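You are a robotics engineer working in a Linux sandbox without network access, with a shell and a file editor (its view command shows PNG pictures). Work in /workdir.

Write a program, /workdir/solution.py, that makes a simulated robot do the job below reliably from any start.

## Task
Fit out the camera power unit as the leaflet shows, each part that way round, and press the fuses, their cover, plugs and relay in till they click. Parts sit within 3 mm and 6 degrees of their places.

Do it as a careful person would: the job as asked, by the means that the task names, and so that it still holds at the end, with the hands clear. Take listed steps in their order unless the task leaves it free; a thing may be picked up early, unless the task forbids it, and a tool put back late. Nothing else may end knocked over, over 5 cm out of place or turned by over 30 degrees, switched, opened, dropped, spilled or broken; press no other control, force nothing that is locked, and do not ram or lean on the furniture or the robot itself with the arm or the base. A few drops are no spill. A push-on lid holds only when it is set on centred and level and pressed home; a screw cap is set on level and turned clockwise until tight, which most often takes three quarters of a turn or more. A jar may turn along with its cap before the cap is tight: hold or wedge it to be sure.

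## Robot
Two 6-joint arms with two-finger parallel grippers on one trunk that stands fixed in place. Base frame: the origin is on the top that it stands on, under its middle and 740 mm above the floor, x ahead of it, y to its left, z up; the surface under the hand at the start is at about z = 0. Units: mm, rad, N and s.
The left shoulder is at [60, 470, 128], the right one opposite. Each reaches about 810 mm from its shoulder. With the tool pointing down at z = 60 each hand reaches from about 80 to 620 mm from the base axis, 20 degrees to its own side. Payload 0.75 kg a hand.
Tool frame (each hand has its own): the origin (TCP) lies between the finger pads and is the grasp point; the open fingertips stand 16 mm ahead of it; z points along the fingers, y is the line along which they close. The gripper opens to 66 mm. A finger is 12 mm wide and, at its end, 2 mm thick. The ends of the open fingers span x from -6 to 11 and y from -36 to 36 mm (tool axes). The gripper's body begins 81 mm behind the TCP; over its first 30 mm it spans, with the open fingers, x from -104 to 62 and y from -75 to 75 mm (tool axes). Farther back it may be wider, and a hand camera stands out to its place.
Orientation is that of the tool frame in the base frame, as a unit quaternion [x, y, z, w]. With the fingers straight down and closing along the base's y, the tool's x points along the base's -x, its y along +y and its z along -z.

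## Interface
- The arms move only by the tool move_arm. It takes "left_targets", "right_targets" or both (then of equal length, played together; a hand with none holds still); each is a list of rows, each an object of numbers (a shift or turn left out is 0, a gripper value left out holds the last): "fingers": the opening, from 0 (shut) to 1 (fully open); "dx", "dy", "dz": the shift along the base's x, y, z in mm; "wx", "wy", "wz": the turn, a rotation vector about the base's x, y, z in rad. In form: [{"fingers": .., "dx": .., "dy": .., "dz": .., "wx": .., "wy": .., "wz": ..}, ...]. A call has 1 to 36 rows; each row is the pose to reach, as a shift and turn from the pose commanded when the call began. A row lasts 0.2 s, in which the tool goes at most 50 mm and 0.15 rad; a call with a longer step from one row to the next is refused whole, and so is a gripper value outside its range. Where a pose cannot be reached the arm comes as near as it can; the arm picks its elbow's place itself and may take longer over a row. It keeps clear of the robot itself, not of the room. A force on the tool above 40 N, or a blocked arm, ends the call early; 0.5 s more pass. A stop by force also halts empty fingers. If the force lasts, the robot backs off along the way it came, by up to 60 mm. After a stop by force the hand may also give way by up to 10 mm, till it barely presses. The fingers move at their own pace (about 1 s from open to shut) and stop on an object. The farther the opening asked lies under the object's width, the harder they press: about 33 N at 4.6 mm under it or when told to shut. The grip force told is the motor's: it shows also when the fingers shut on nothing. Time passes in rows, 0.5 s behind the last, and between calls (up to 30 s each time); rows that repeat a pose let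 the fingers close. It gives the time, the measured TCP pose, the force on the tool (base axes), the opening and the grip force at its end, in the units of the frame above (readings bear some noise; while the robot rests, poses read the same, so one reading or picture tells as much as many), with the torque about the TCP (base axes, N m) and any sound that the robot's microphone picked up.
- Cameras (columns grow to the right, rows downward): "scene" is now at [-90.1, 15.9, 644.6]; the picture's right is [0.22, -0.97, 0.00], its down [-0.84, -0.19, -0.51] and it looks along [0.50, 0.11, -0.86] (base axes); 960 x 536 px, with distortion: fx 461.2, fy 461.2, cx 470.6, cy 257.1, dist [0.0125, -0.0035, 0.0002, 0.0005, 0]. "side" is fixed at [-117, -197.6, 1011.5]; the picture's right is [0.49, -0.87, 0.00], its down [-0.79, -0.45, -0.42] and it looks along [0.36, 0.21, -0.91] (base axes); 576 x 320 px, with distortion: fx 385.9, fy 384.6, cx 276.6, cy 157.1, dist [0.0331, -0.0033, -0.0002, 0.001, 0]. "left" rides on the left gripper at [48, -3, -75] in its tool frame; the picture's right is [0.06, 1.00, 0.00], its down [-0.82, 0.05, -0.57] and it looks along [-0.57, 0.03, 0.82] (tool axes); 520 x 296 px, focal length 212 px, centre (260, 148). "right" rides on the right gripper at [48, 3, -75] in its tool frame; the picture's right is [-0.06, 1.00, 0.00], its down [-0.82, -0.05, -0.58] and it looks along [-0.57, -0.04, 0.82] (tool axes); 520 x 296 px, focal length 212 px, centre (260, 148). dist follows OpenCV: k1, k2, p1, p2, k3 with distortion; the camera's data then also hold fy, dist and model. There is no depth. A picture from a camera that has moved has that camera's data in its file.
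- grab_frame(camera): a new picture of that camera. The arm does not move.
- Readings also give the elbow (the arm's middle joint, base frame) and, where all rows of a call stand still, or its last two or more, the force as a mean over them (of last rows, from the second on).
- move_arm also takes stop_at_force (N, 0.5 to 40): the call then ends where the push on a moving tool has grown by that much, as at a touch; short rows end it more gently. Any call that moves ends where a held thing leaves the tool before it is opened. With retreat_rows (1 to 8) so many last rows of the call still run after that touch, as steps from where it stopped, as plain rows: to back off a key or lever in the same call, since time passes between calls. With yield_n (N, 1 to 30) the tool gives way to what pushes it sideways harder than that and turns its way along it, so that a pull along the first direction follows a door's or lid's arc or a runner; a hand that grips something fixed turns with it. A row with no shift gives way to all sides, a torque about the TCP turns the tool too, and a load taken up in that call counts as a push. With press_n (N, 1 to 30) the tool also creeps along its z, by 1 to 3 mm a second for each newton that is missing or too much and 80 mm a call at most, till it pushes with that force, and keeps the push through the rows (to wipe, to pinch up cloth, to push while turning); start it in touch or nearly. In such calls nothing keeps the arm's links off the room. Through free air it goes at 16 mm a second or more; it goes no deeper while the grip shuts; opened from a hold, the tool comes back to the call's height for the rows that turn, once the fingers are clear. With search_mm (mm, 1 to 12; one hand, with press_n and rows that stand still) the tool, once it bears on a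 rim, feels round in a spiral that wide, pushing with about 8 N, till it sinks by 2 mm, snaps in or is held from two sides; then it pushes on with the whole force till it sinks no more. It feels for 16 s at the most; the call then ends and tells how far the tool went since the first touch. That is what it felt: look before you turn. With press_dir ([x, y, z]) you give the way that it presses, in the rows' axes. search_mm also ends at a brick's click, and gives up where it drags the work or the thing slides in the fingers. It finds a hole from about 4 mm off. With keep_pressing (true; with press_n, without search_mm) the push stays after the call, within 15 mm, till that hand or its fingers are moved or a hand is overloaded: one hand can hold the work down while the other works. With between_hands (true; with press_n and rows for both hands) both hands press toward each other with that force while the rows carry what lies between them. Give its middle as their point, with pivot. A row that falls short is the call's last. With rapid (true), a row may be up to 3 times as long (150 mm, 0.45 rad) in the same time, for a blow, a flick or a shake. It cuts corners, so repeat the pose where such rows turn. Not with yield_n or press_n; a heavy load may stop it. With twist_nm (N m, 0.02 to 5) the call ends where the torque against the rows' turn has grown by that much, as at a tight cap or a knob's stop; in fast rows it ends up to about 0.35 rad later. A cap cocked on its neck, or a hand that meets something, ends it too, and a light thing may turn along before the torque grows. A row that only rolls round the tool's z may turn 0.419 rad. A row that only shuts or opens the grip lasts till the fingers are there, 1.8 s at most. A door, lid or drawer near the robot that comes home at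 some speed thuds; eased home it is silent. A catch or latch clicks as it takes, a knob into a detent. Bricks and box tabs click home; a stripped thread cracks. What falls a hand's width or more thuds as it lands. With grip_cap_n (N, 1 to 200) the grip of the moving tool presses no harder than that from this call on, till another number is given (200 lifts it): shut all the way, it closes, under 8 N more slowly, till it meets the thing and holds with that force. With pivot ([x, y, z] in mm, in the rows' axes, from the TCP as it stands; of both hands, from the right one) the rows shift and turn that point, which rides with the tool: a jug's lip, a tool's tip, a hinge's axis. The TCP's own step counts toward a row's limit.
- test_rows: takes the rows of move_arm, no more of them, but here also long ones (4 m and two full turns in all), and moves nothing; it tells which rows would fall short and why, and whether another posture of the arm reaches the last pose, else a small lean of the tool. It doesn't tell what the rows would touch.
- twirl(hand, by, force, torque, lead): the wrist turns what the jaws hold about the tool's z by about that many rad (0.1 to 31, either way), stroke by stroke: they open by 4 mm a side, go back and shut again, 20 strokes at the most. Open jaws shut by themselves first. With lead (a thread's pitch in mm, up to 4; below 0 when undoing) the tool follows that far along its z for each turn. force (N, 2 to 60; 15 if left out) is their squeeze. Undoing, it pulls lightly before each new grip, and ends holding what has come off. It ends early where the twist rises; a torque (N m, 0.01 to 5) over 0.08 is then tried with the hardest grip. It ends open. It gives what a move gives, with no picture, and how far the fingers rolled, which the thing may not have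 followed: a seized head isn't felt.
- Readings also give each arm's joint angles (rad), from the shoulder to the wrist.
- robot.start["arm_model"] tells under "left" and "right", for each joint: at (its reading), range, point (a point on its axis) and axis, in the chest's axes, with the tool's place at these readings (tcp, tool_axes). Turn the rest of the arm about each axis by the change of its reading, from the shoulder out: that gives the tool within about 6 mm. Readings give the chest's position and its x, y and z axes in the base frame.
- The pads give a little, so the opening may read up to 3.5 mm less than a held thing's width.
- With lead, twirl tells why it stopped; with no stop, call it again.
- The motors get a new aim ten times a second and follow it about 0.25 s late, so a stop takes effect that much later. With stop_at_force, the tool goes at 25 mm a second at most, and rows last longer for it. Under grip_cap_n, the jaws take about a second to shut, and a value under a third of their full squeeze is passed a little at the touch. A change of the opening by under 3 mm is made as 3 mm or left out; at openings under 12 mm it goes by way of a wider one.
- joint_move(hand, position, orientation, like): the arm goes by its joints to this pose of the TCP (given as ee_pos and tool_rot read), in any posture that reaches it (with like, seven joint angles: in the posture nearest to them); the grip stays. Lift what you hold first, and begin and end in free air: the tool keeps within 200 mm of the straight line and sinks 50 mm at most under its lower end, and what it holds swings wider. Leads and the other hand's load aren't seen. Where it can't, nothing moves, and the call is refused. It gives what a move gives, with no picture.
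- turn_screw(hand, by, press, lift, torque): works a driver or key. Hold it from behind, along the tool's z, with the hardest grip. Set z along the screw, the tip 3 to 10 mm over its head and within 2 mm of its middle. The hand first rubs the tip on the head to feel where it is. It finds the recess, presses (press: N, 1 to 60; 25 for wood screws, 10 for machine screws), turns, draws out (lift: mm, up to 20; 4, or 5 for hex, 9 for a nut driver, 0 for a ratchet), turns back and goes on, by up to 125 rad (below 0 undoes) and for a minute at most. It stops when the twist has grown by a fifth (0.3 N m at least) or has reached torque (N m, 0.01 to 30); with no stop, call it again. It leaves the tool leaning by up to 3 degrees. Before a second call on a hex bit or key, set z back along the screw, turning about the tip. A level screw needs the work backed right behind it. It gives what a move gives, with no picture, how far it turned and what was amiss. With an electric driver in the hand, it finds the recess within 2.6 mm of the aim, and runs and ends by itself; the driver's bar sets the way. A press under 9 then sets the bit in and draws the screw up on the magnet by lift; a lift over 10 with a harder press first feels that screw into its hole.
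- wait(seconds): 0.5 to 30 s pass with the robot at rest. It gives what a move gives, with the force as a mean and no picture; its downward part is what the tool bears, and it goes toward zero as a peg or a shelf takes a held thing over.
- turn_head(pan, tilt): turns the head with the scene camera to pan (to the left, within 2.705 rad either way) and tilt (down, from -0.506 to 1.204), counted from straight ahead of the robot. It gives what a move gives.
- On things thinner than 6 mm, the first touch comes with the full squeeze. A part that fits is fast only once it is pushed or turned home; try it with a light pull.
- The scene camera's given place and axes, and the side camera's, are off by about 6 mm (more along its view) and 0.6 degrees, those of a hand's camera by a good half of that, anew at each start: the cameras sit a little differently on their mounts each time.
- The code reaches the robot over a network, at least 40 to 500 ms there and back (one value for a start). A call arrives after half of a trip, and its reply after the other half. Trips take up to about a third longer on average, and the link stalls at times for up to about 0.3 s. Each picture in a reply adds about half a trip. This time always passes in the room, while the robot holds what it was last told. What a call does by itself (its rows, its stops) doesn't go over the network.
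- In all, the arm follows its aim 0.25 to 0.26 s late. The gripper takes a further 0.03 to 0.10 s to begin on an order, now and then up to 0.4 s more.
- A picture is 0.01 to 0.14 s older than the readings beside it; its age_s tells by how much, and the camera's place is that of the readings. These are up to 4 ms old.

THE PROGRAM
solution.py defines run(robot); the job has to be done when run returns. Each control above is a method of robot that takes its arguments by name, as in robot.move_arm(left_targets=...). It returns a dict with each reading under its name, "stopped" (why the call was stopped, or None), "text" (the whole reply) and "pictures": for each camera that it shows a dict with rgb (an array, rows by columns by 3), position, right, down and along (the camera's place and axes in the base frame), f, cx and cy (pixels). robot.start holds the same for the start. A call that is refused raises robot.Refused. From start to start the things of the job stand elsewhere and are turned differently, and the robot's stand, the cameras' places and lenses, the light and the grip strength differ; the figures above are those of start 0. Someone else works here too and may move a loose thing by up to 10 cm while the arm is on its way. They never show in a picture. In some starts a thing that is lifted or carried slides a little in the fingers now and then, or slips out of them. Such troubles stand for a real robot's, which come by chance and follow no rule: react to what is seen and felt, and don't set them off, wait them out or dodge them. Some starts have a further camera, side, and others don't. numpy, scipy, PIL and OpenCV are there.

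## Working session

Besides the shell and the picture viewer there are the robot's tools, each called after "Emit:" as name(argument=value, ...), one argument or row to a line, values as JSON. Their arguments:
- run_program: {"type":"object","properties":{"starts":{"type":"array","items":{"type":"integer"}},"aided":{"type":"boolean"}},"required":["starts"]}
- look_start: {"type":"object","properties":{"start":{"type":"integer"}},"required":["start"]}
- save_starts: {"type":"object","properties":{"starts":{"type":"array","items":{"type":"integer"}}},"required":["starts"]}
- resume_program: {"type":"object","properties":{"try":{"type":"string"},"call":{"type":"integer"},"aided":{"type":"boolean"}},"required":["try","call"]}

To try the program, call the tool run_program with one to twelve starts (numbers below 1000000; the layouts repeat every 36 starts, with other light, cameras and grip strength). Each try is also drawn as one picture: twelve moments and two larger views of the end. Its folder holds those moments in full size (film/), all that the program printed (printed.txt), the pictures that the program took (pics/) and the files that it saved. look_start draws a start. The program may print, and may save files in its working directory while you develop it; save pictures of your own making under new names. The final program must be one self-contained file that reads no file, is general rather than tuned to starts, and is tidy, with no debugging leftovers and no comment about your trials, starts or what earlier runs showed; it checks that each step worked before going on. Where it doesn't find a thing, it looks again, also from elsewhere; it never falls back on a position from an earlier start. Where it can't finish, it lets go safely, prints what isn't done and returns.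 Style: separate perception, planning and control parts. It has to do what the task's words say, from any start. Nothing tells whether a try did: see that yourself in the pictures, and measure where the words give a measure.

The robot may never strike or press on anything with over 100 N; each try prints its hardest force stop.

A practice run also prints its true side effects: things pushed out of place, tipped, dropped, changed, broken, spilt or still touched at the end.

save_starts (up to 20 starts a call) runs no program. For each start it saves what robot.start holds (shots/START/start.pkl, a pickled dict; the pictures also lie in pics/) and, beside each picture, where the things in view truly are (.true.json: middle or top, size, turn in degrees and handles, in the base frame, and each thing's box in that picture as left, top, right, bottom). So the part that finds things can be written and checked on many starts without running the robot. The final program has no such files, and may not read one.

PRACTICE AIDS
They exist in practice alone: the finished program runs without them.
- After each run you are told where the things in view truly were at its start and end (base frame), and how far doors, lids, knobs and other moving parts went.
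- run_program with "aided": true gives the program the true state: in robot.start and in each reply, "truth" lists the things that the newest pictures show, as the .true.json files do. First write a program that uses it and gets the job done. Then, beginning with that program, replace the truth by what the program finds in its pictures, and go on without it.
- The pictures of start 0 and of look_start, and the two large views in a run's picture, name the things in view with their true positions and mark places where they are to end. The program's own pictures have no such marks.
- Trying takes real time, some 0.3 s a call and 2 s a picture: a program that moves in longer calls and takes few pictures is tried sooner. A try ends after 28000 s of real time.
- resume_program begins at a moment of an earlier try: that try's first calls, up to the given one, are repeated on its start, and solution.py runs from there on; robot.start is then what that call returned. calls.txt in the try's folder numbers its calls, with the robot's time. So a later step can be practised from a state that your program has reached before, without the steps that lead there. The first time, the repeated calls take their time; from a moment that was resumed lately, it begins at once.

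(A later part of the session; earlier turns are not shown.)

```bash
cd /workdir; cat src/40_vision.py src/42_hand.py src/44_parts.py
```

```text
# ======================================================================================
# Perception
# ======================================================================================

class Picture:
    """A picture without distortion, as brightness and two colour differences that are zero on the table."""

    def __init__(self, colours, focal, centre, pose, hidden=None):
        self.colours, self.focal, self.centre, self.pose = colours, focal, centre, pose
        self.hidden = np.zeros(colours.shape[:2], bool) if hidden is None else hidden

    @classmethod
    def develop(cls, shot):
        rgb, centre = np.asarray(shot["rgb"], "f4"), np.array([shot["cx"], shot["cy"]]) - 0.5
        if shot.get("dist") is not None:
            lens = np.array([[shot["f"], 0, centre[0]], [0, shot.get("fy", shot["f"]), centre[1]], [0, 0, 1]])
            pinhole = np.array([[shot["f"], 0, centre[0]], [0, shot["f"], centre[1]], [0, 0, 1]])
            rgb = cv2.undistort(rgb, lens, np.array(shot["dist"], float), None, pinhole)
        pixels = rgb[::3, ::3].reshape(-1, 3)
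        grey = (pixels.min(1) > 0.72 * pixels.max(1)) & (pixels.min(1) > 90) & (pixels.max(1) < 252)
        if grey.sum() > 200:
            pixels = pixels[grey]
            pixels = pixels[pixels.sum(1) >= np.median(pixels.sum(1))]
            tint = np.median(pixels / pixels.mean(1, keepdims=True), axis=0)
            rgb = np.minimum(rgb / tint, 255 / tint.max())
        axes = Rotation.from_matrix(np.c_[shot["right"], shot["down"], shot["along"]]).as_matrix()
        return cls((rgb @ OPPONENT.T).astype("f4"), shot["f"], centre, make_pose(shot["position"], axes))

    def project(self, points):
        """The pixels and depths of points."""
        local = (np.asarray(points, float) - self.pose[:3, 3]) @ self.pose[:3, :3]
        return local[..., :2] / np.maximum(local[..., 2:], 1) * self.focal + self.centre, local[..., 2]

    def rays(self, pixels):
        slopes = (np.asarray(pixels, float) - self.centre) / self.focal
        return slopes @ self.pose[:3, :2].T + self.pose[:3, 2]

    def point_at(self, pixels, height):
        """Where the rays of these pixels come down to a height."""
        rays = self.rays(pixels)
        return self.pose[:3, 3] + rays * (height - self.pose[2, 3]) / np.minimum(rays[..., 2:], -1e-3)

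    def shows(self, points, margin=3):
        pixels, depth = self.project(points)
        limit = np.array(self.hidden.shape[::-1]) - 1
        inside = (depth > 20) & np.all((pixels >= margin) & (pixels <= limit - margin), axis=-1)
        pixels = np.clip(np.round(pixels), 0, limit).astype(int)
        return inside & ~self.hidden[pixels[..., 1], pixels[..., 0]]

    def sample(self, pixels, image=None):
        image = self.colours if image is None else image
        if not len(pixels):
            return np.zeros(pixels.shape[:-1] + image.shape[2:])
        values = cv2.remap(image, pixels.reshape(len(pixels), -1, 2).astype("f4"), None, cv2.INTER_LINEAR,
                           borderMode=cv2.BORDER_REPLICATE)
        return values.reshape(pixels.shape[:-1] + image.shape[2:])

    def crop(self, pixel, half, zoom):
        """The square of 2 * half + 1 pixels round a pixel, after zooming; what is hidden looks like table."""
        offsets = np.arange(-half, half + 1) / zoom
        grid = pixel + np.stack(np.meshgrid(offsets, offsets), -1)
        source = cv2.GaussianBlur(self.colours, (0, 0), 0.45 / zoom) if zoom < 0.8 else self.colours
        colours = self.sample(grid, source)
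        hidden = self.sample(grid, np.pad(self.hidden[1:-1, 1:-1], 1, constant_values=True).astype("f4")) > 0.5
        if not hidden.all():
            colours[hidden] = np.percentile(colours[~hidden, 0], 60), 0, 0
        return Picture(colours, self.focal * zoom, (self.centre - pixel) * zoom + half, self.pose, hidden)

    def mask_of(self, things, margin=3):
        """The pixels that the things fill; a thing of few boxes goes by each box, any other by its bounds."""
        mask = np.zeros(self.hidden.shape, "u1")
        for thing in things:
            shape = thing.shape
            for bounds in np.stack([shape.low, shape.high], 1) if len(shape.low) < 7 else [shape.bounds]:
                pixels, depth = self.project(apply(thing.pose, corners_of(bounds)))
                if depth.min() > 5:
                    cv2.fillConvexPoly(mask, cv2.convexHull(np.round(pixels).astype("i4")), 1)
        return cv2.dilate(mask, np.ones((2 * margin + 1,) * 2)) > 0

    def without(self, things):
        """The same picture with these things hidden."""
        return Picture(self.colours, self.focal, self.centre, self.pose, self.hidden | self.mask_of(things))

    def render(self, shape, pose, pixels):
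        """The depths and colours that a thing on the table would give these pixels."""
        depth, hit, face = shape.cast(apply(inverse(pose), self.pose[:3, 3]), self.rays(pixels) @ pose[:3, :3])
        colours = shape.colours[hit] * (1 - shape.shade * (1 - abs(pose[2, face])))[:, None]
        colours[np.isinf(depth)] = OPPONENT @ TABLE
        return depth, colours

    def slopes(self, pose, points, normals):
        """How far the points' pixels go along the normals, for each part of a step of the thing's pose."""
        pixels, depth = self.project(points)
        sideways = np.c_[normals * self.focal, -np.sum(normals * (pixels - self.centre), 1)] / depth[:, None]
        sideways = sideways @ self.pose[:3, :3].T
        return np.c_[sideways, np.cross(points - pose[:3, 3], sideways)]


def match_looks(picture, shape, poses, reach, width=44):
    """Draws the thing at each pose and slides it by up to reach over the picture; gives (likeness, pose) for each."""
    pixel, depth = picture.project(np.mean([apply(pose, shape.centre) for pose in poses], axis=0))
    scale = picture.focal / max(depth, 50)
    zoom = min(2.0, width / (np.linalg.norm(shape.size) * scale))
    slide = int(reach * scale * zoom) + 2
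    view = picture.crop(pixel, width + slide, zoom)
    found = []
    for pose in poses:
        corners = view.project(apply(pose, shape.corners))[0]
        low = np.clip(corners.min(0) - 3, slide, 2 * width + slide - 4).astype(int)
        high = np.clip(corners.max(0) + 5, low + 4, 2 * width + slide + 1).astype(int)
        grid = np.stack(np.meshgrid(np.arange(low[0], high[0]), np.arange(low[1], high[1])), -1)
        depth, colours = view.render(shape, pose, grid.reshape(-1, 2))
        drawing = cv2.GaussianBlur(colours.reshape(grid.shape[:2] + (3,)).astype("f4"), (0, 0), 0.6 * max(1, zoom))
        outline = cv2.dilate(np.isfinite(depth).reshape(grid.shape[:2]).astype("f4"), np.ones((7, 7)))
        window = view.colours[low[1] - slide:high[1] + slide, low[0] - slide:high[0] + slide]
        scores = cv2.matchTemplate(window, drawing, cv2.TM_CCOEFF_NORMED, mask=outline)
        _, score, _, best = cv2.minMaxLoc(np.nan_to_num(scores, nan=-1, posinf=-1, neginf=-1))
        centre = apply(pose, shape.centre)
        pixel, depth = view.project(centre)
        ray = view.rays(pixel + best - slide)
        level = ray[2] < -0.35 * np.linalg.norm(ray)
        there = view.point_at(pixel + best - slide, centre[2]) if level else view.pose[:3, 3] + ray * depth
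        found.append((score, shift(*(there - centre)) @ pose))
    return found


@dataclass
class Edges:
    """Points of a thing's edges in one picture, the way across each, and the change of colour that way."""
    points: np.ndarray
    normals: np.ndarray
    tangents: np.ndarray
    contrasts: np.ndarray

    def only(self, chosen):
        return Edges(self.points[chosen], self.normals[chosen], self.tangents[chosen], self.contrasts[chosen])


def visible_edges(picture, shape, pose):
    """The edge points that the picture can show, with their pixels and what the drawing has across each."""
    points = apply(pose, shape.points)
    keep = np.flatnonzero(picture.shows(points))
    pixels, depth = picture.project(points[keep])
    tangents = picture.project(points[keep] + shape.tangents[keep] @ pose[:3, :3].T)[0] - pixels
    front = (picture.render(shape, pose, pixels)[0] > depth - 0.5) & (np.linalg.norm(tangents, axis=1) > 0.4)
    pixels, tangents = pixels[front], tangents[front]
    normals = unit(tangents[:, ::-1] * [1, -1])
    drawn = [picture.render(shape, pose, pixels + normals * gap) for gap in (-1.8, -0.25, 0.25, 1.8)]
    return Edges(shape.points[keep[front]], normals, tangents, drawn[2][1] - drawn[1][1]), pixels, *zip(*drawn)


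def lone(colours):
    """Where the drawing has a clear edge with no other close beside it."""
    before, contrast, after = np.linalg.norm(np.diff(colours, axis=0), axis=2)
    return (contrast > 9) & (np.maximum(before, after) < 0.35 * contrast)


def drawn_edges(picture, shape, pose):
    """The edges with the contrasts that the thing has on the table."""
    edges, _, _, colours = visible_edges(picture, shape, pose)
    return edges.only(lone(colours))


def edges_in_clutter(picture, shape, pose):
    """The edges with the contrasts that the thing has against what the picture shows behind it."""
    edges, pixels, depths, colours = visible_edges(picture, shape, pose)
    for depth, colour, gap in zip(depths, colours, (-3, -3, 3, 3)):
        colour[np.isinf(depth)] = picture.sample(pixels + edges.normals * gap)[np.isinf(depth)]
    edges.contrasts = colours[2] - colours[1]
    return edges.only(lone(colours))


def edges_as_seen(picture, shape, pose):
    """All edges, each with the contrast that the picture has there: glare and bare metal turn any other round."""
    edges, pixels, depths, colours = visible_edges(picture, shape, pose)
    for depth, colour in zip(depths, colours):
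        colour[np.isinf(depth)] = 300, 0, 0
    edges.contrasts = picture.sample(pixels + 1.2 * edges.normals) - picture.sample(pixels - 1.2 * edges.normals)
    return edges.only(lone(colours))


def find_edges(picture, pixels, edges, reach):
    """Looks across each expected edge: where the picture's own edge is, and how strong."""
    offsets = np.arange(-reach - 1.5, reach + 1.51, 0.5)
    across = offsets[:, None, None] * edges.normals[:, None, None]
    along = np.linspace(-0.9, 0.9, 5)[:, None] * edges.tangents[:, None, None]
    profile = np.einsum("noac,nc->no", picture.sample(pixels[:, None, None] + across + along), unit(edges.contrasts)) / 5
    rise = (profile[:, 4:] - profile[:, :-4] + profile[:, 3:-1] - profile[:, 1:-3]) / 3
    peaks = (rise[:, 1:-1] > rise[:, :-2]) & (rise[:, 1:-1] >= rise[:, 2:])
    enough = 0.5 * np.linalg.norm(edges.contrasts, axis=1, keepdims=True)
    scores = np.where(peaks, np.minimum(rise[:, 1:-1], enough) * np.exp(-1.4 * (offsets[3:-3] / reach) ** 2), -1)
    each, best = np.arange(len(pixels)), scores.argmax(1)
    before, peak, after = (rise[each, best + i] for i in range(3))
    offset = offsets[3:-3][best] + np.clip(0.25 * (before - after) / np.minimum(before - 2 * peak + after, -1e-6), -0.5, 0.5)
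    return pixels + edges.normals * offset[:, None], np.where(scores.max(1) > 0, peak, 0)


@dataclass
class Fit:
    pose: np.ndarray
    information: np.ndarray = field(default_factory=lambda: np.zeros((6, 6)))
    share: float = 0.0
    count: int = 0


def fit_edges(pictures, shape, pose, prior, reaches=(4, 3, 2, 2), expect=drawn_edges, anchor=None):
    """Moves the thing till its edges lie on those of the pictures; share tells how many of them then do."""
    start, fit = pose if anchor is None else anchor, Fit(pose)
    for reach in reaches:
        seen = []
        for picture in pictures:
            edges = expect(picture, shape, pose)
            if len(edges.points):
                seen.append((picture, edges, *find_edges(picture, picture.project(apply(pose, edges.points))[0], edges, reach)))
        if not seen:
            return Fit(pose)
        strength = np.concatenate([entry[3] for entry in seen])
        for _ in range(4):
            misses, slopes = [], []
            for picture, edges, pixels, _ in seen:
                points = apply(pose, edges.points)
                misses.append(np.sum((pixels - picture.project(points)[0]) * edges.normals, 1))
                slopes.append(picture.slopes(pose, points, edges.normals))
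            misses, slopes = np.concatenate(misses), np.vstack(slopes)
            weights = 4 * strength ** 2 / (strength ** 2 + 36) / (1 + (misses / (0.35 * reach)) ** 2) ** 2
            information = slopes.T @ (slopes * weights[:, None])
            pose = moved(pose, np.linalg.solve(information + prior,
                                               slopes.T @ (weights * misses) - prior @ step_between(start, pose)))
        agree = (abs(misses) < 0.8) & (strength > 3)
        fit = Fit(pose, information, float(agree.mean()), int(agree.sum()))
    return fit


def slide_edges(picture, shape, pose, reach, rolls=(0.0,)):
    """The pose after the slide and roll of the whole picture, by up to reach pixels, that suits the edges best."""
    edges = drawn_edges(picture, shape, pose)
    if len(edges.points) < 10:
        return pose
    pixels, depth = picture.project(apply(pose, edges.points))
    smooth, steps = cv2.GaussianBlur(picture.colours, (0, 0), 1.8), np.arange(-reach, reach + 1, 3.0)
    slides, enough = np.stack(np.meshgrid(steps, steps), -1).reshape(-1, 2), 0.3 * np.linalg.norm(edges.contrasts, axis=1) + 7
    options = []
    for roll in rolls:
        rolled = picture.centre + (pixels - picture.centre) @ turn(2, roll)[:2, :2].T
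        ahead, behind = (picture.sample((rolled + gap * edges.normals)[:, None] + slides, smooth) for gap in (2, -2))
        scores = np.tanh(np.einsum("nsc,nc->ns", ahead - behind, unit(edges.contrasts)) / enough[:, None]).sum(0)
        options.append((scores.max(), roll, *slides[scores.argmax()]))
    _, roll, right, down = max(options)
    step = shift(*np.multiply((right, down), np.median(depth) / picture.focal)) @ turn(2, roll)
    return picture.pose @ step @ inverse(picture.pose) @ pose



def edge_evidence(picture, shape, pose):
    """For each of the thing's edge points, how clearly the picture has an edge that runs that way there: -1 to 1."""
    edges = edges_as_seen(picture, shape, pose)
    along = unit(edges.tangents)[:, None]
    pixels = picture.project(apply(pose, edges.points))[0][:, None] + np.array([[-0.7], [0.0], [0.7]]) * edges.tangents[:, None]
    across, beside = (np.sum((picture.sample(pixels + 0.8 * way) - picture.sample(pixels - 0.8 * way)) ** 2, axis=2).mean(1)
                      for way in (edges.normals[:, None], along))
    return (across - beside) / (across + beside + 60)

FINGER_OUTLINE = np.array([[-18.0, 4.6, -30.0], [-1.4, -0.05, 15.0], [8.6, 0.2, 15.8], [15.3, 17.6, -20.0]])
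FINGER_BULK = (np.array([[-27.0, 7.0, -55.0], [18.0, 24.0, -36.0], [22.0, 5.0, -36.0], [20.0, 30.0, -55.0]]),
               np.array([[x, y, z] for x, z in ((23.0, -38.0), (30.0, -52.0), (-27.0, -55.0), (10.0, -70.0)) for y in (7, 36)]))


def both_fingers(points, gap):
    return [(points + [0, gap / 2, 0]) * [1, side, 1] for side in (-1, 1)]


def finger_edges(picture, gap, pose):
    points, tangents, sides = [], [], []
    for side, outline in zip((-1, 1), both_fingers(FINGER_OUTLINE, gap)):
        for start, end, shares in zip(outline, outline[1:], (np.linspace(0.1, 0.93, 14), np.linspace(0.25, 0.75, 6),
                                                              np.linspace(0.06, 0.9, 14))):
            points += [start + (end - start) * share for share in shares]
            tangents += [unit(end - start)] * len(shares)
            sides += [side] * len(shares)
    points = np.array(points)
    tangents = picture.project(apply(pose, points + tangents))[0] - picture.project(apply(pose, points))[0]
    normals = unit(tangents[:, ::-1] * [1, -1]) * np.array(sides)[:, None]
    return Edges(points, normals, tangents, np.tile([90.0, 0, 0], (len(points), 1)))


def find_mount(pictures, gap, read_mount):
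    """Where the camera sits on the tool, from the open fingers, which stand still while all else blurs away."""
    still = Picture(np.mean([picture.colours for picture in pictures], axis=0), pictures[0].focal, pictures[0].centre, read_mount)
    steps = np.mgrid[-14:15, -10:11, -12:13:3].reshape(3, -1).T @ read_mount[:3, :3].T
    edges = finger_edges(still, gap, np.eye(4))
    pixels = still.project(edges.points + steps[:, None])[0]
    rise = still.sample(pixels + 3 * edges.normals)[..., 0] - still.sample(pixels - 3 * edges.normals)[..., 0]
    start = shift(*steps[np.tanh(rise / 25).sum(1).argmax()])
    fit = fit_edges([still], gap, start, belief(6, 0.006), (8, 5, 3, 3), expect=finger_edges)
    return inverse(fit.pose) @ read_mount if fit.share > 0.6 else read_mount


def finger_mask(picture, mount, gap):
    mask = np.zeros(picture.hidden.shape, "u1")
    own = Picture(picture.colours, picture.focal, picture.centre, mount)
    for piece in (np.r_[FINGER_OUTLINE, FINGER_BULK[0]], FINGER_BULK[1]):
        for points in both_fingers(piece, gap):
            cv2.fillConvexPoly(mask, cv2.convexHull(np.round(own.project(points)[0]).astype("i4")), 1)
    return cv2.dilate(mask, np.ones((5, 5))) > 0


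def solve_errors(kinematics, sightings, chassis):
    """The arm's errors and the chassis' pose that explain (joints, chassis from the camera, its spread) best."""
    def misses(unknown):
        errors, place = kinematics.USUAL_ERRORS + unknown[3:] * kinematics.ERROR_SIZES, place_of(unknown)
        return np.array([weigh @ step_between(place, kinematics.true_pose(q, errors) @ kinematics.mount @ seen)
                         for q, seen, weigh in sightings])

    def place_of(unknown):
        return moved(chassis, np.r_[unknown[:2] * 12, 0, 0, 0, unknown[2] * 0.03])

    def robust(unknown):
        each = misses(unknown)
        sizes = np.sum(each ** 2, axis=1, keepdims=True) + 1e-9
        return np.r_[(each * np.sqrt(20 * np.log1p(sizes / 20) / sizes)).ravel(), unknown]

    start = np.r_[np.zeros(3), (kinematics.errors - kinematics.USUAL_ERRORS) / kinematics.ERROR_SIZES]
    start = least_squares(lambda unknown: np.r_[misses(unknown).ravel(), unknown], start, method="lm", max_nfev=80).x
    best = least_squares(robust, start, method="lm", max_nfev=160).x
    return kinematics.USUAL_ERRORS + best[3:] * kinematics.ERROR_SIZES, place_of(best), np.linalg.norm(misses(best), axis=1)


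def sighting(picture, fit):
    """The chassis from the camera, and the weights of a miss: the fit's own spread and that of the arm."""
    lever = np.eye(6)
    lever[:3, 3:] = -skew(fit.pose[:3, 3] - picture.pose[:3, 3])
    spread = 3 * np.linalg.inv(fit.information + belief(30, 0.2)) + lever @ np.linalg.inv(belief(0.3, 0.0015)) @ lever.T
    return inverse(picture.pose) @ fit.pose, np.linalg.cholesky(np.linalg.inv(spread)).T


def calibrate(kinematics, shots, gap, chassis, covering):
    """Finds the camera's mount and the arm's errors from (joints, picture) pairs; gives the chassis' pose or None."""
    kinematics.mount = find_mount([picture for _, picture in shots], gap, kinematics.read_mount)
    kept = []
    for reach, rolls in ((42, np.linspace(-0.12, 0.12, 9)), (9, (0.0,)), (0, (0.0,))):
        sightings = []
        for q, picture in shots:
            picture.pose = kinematics.true_pose(q) @ kinematics.mount
            picture.hidden = finger_mask(picture, kinematics.mount, gap) | picture.mask_of(covering, 3 + reach // 6)
            start = slide_edges(picture, CHASSIS, chassis, reach, rolls)
            fit = fit_edges([picture], CHASSIS, start, belief(15, 0.08), (9, 6, 4, 3, 2, 2) if reach > 9 else (4, 3, 2, 2))
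            if fit.share > 0.6 and fit.count > 80:
                sightings.append((q, *sighting(picture, fit)))
        if not sightings:
            return None
        kinematics.errors, chassis, misses = solve_errors(kinematics, sightings, chassis)
        kept = misses[misses < 6]
        trace("calibration", reach, misses.round(1))  #dev
        if len(kept) == len(shots):
            break
    return chassis if len(kept) >= max(3, 0.65 * len(shots)) else None



def resting_poses(kind, degrees, every_way):
    """Poses over the origin in which a part may rest, so many degrees apart: every way up, or in the likeliest way."""
    ends = [(end, 360 // kind.ways_round) for end in (np.eye(4), DOWN)]
    sides = [(turn(1, np.pi / 2) @ turn(2, way * np.pi / 2), 360) for way in range(4 // kind.ways_round)]
    ways = sides + ends if every_way else sides[:1] if kind.small else ends[:1]
    return [resting(kind.shape, turn(2, yaw * DEG) @ way) for way, span in ways for yaw in range(0, span, degrees)]


def crossing(pictures, points):
    """Where the cameras' lines of sight to these points come closest to each other."""
    normal, wanted = np.eye(3) * 1e-3, np.mean(points, axis=0) * 1e-3
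    for picture, point in zip(pictures, points):
        ray = unit(point - picture.pose[:3, 3])
        normal, wanted = normal + np.eye(3) - np.outer(ray, ray), wanted + point - ray * (ray @ point)
    return np.linalg.solve(normal, wanted)


def likeness(picture, shape, pose):
    """How well the fine detail round a thing agrees with its drawing, from -1 to 1."""
    pixel, depth = picture.project(apply(pose, shape.centre))
    span = np.linalg.norm(shape.size) * picture.focal / max(depth, 50)
    zoom = min(2.0, 110 / span)
    view = picture.crop(pixel, int(0.6 * span * zoom) + 6, zoom)
    size = len(view.hidden)
    depth, drawing = view.render(shape, pose, np.indices((size, size))[::-1].reshape(2, -1).T)
    mask = (cv2.dilate(np.isfinite(depth).reshape(size, size).astype("u1"), np.ones((7, 7))) > 0)
    mask &= cv2.dilate(view.hidden.astype("u1"), np.ones((5, 5))) == 0
    drawing = cv2.GaussianBlur(drawing.reshape(size, size, 3).astype("f4"), (0, 0), 0.6 * max(1, zoom))
    seen, drawn = (np.tanh((image - cv2.GaussianBlur(image, (0, 0), 3.5))[mask] / 14).ravel() for image in (view.colours, drawing))
    return float(seen @ drawn / (np.linalg.norm(seen) * np.linalg.norm(drawn) + 1e-6))


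def recognise(pictures, part):
    """Finds a part that rests on the table near where it is thought to be, in pictures from several sides.

    Gives its pose or None, and whether that clearly beats any pose that would be fitted another way round.
    """
    kind, shape = part.kind, part.shape
    place = shift(*part.centre[:2], max(0.0, lowest_point(shape, part.pose)))
    guesses = [place @ guess for guess in resting_poses(kind, 15 if kind.small else 8, kind.small and not kind.thin)]
    matches = list(zip(*(match_looks(picture, shape, guesses, 16) for picture in pictures)))
    starts = []
    for match in sorted(matches, key=lambda match: -sum(score for score, _ in match)):
        centres = [apply(pose, shape.centre) for _, pose in match]
        pose = shift(*(crossing(pictures, centres) - centres[0])) @ match[0][1]
        if all(np.linalg.norm(step_between(other, pose)[3:]) > 0.5 for other in starts):
            starts.append(pose)
        if len(starts) == 4:
            break

    prior = belief(5, [0.12, 0.12, 0.2] if kind.small else [0.01, 0.01, 0.1])

    def judge(start):
        fit = fit_edges(pictures, shape, start, prior, (5, 4, 3, 2, 2) if kind.small else (10, 8, 6, 4, 3, 2, 2))
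        sunk = max(0.0, -3 - lowest_point(shape, fit.pose))
        return np.mean([likeness(picture, shape, fit.pose) for picture in pictures]) - 0.04 * sunk, fit

    def best():
        return max(options, key=lambda option: option[0])

    options = [judge(start) for start in starts]
    for _ in range(0 if kind.small else 3):
        fit = best()[1]
        options += [judge(moved(fit.pose, sign * np.array(step))) for sign in (-1, 1)
                    for step in ((4, 0, 0, 0, 0, 0), (0, 4, 0, 0, 0, 0), (0, 0, 0, 0, 0, 0.2))]
        if np.linalg.norm(apply(best()[1].pose - fit.pose, shape.corners), axis=1).max() < 1.5:
            break
    pose = best()[1].pose
    options.append(judge(pose @ half_turn(shape, int(abs(pose[2, :3]).argmax()))))
    score, fit = best()
    alike = [fit.pose @ turn(2, 2 * np.pi * way / kind.ways_round) for way in range(kind.ways_round)]
    rivals = [other for other, rival in options if min(np.linalg.norm(step_between(pose, rival.pose)[3:]) for pose in alike) > 0.5]
    lead, fit = score - max(rivals, default=0.0), fit_edges(pictures, kind.fine, fit.pose, prior, (2, 2))
    tint = np.mean([colour_match(picture, kind, fit.pose) for picture in pictures])
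    trace("located", kind.name, "score", score, "lead", lead, "tint", tint, fit.share, fit.count, apply(fit.pose, shape.centre), fit.pose[2, :3], "was", part.centre)  #dev
    if score < (0.4 if kind.small else 0.25) or fit.share < 0.45 or tint < 0.03:
        return None, False
    return fit.pose, lead > (0.04 if score > 0.5 else 0.1)


def fit_closely(picture, shape, pose, shifts, turns, axes=np.eye(3)):
    """A fit of a part in front of other things, near a pose whose body is known to these deviations."""
    prior = held_at(belief(shifts, turns, axes), pose[:3, :3] @ (shape.low[0] + shape.high[0]) / 2)
    fit = fit_edges([picture], shape, pose, prior, (5, 4, 3, 2), edges_in_clutter)
    return fit_edges([picture], shape, fit.pose, prior, (2, 2), edges_as_seen, pose)


def evidence(picture, shape, pose):
    """How clearly the picture has the thing's edges at this pose, from -1 to 1."""
    each = edge_evidence(picture, shape, pose)
    return float(each.sum() / (len(each) + 5))


def clearness(picture, shape, pose):
    return evidence(picture, shape, pose) + likeness(picture, shape, pose)


def fit_rocked(picture, shape, seat, upright):
    """The pose of a fuse that stands loose in its slot: the upright one, unless a leaning one shows more clearly."""
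    starts = [shift(z=4.6) @ seat @ turn(0, roll * DEG) @ turn(1, pitch * DEG)
              for roll in (-14, 0, 14) for pitch in ((-14, 0, 14) if roll else (-26, -14, 14, 26))]
    poses = [upright] + [fit_closely(picture, shape, start, [1, 1, 1], 0.06).pose for start in starts]
    return max(poses, key=lambda pose: clearness(picture, shape, pose) - 0.08 * (pose is not upright))


def fit_held(picture, tool, shape, held, doubt, slides):
    """How clearly a held part shows, and where: it lies flat on the pads, and may have made any of these slides."""
    def attempt(slide, doubt, swing):
        start = shift(*slide) @ tool @ inverse(held)
        pose = fit_closely(picture, shape, start, [doubt, 0.4, doubt], [0.01, swing, 0.01], tool[:3, :3]).pose
        drift = np.linalg.norm(apply(pose, shape.centre) - apply(start, shape.centre))
        return evidence(picture, shape, pose) - 0.1 * max(0.0, drift - 1.5), pose

    still = attempt(np.zeros(3), doubt, 0.02)
    if still[0] >= 0.4:
        return still
    slid = max((attempt(slide, 1.0, 0.05) for slide in slides), key=lambda fit: fit[0])
    return slid if slid[0] > still[0] + 0.18 else still
```

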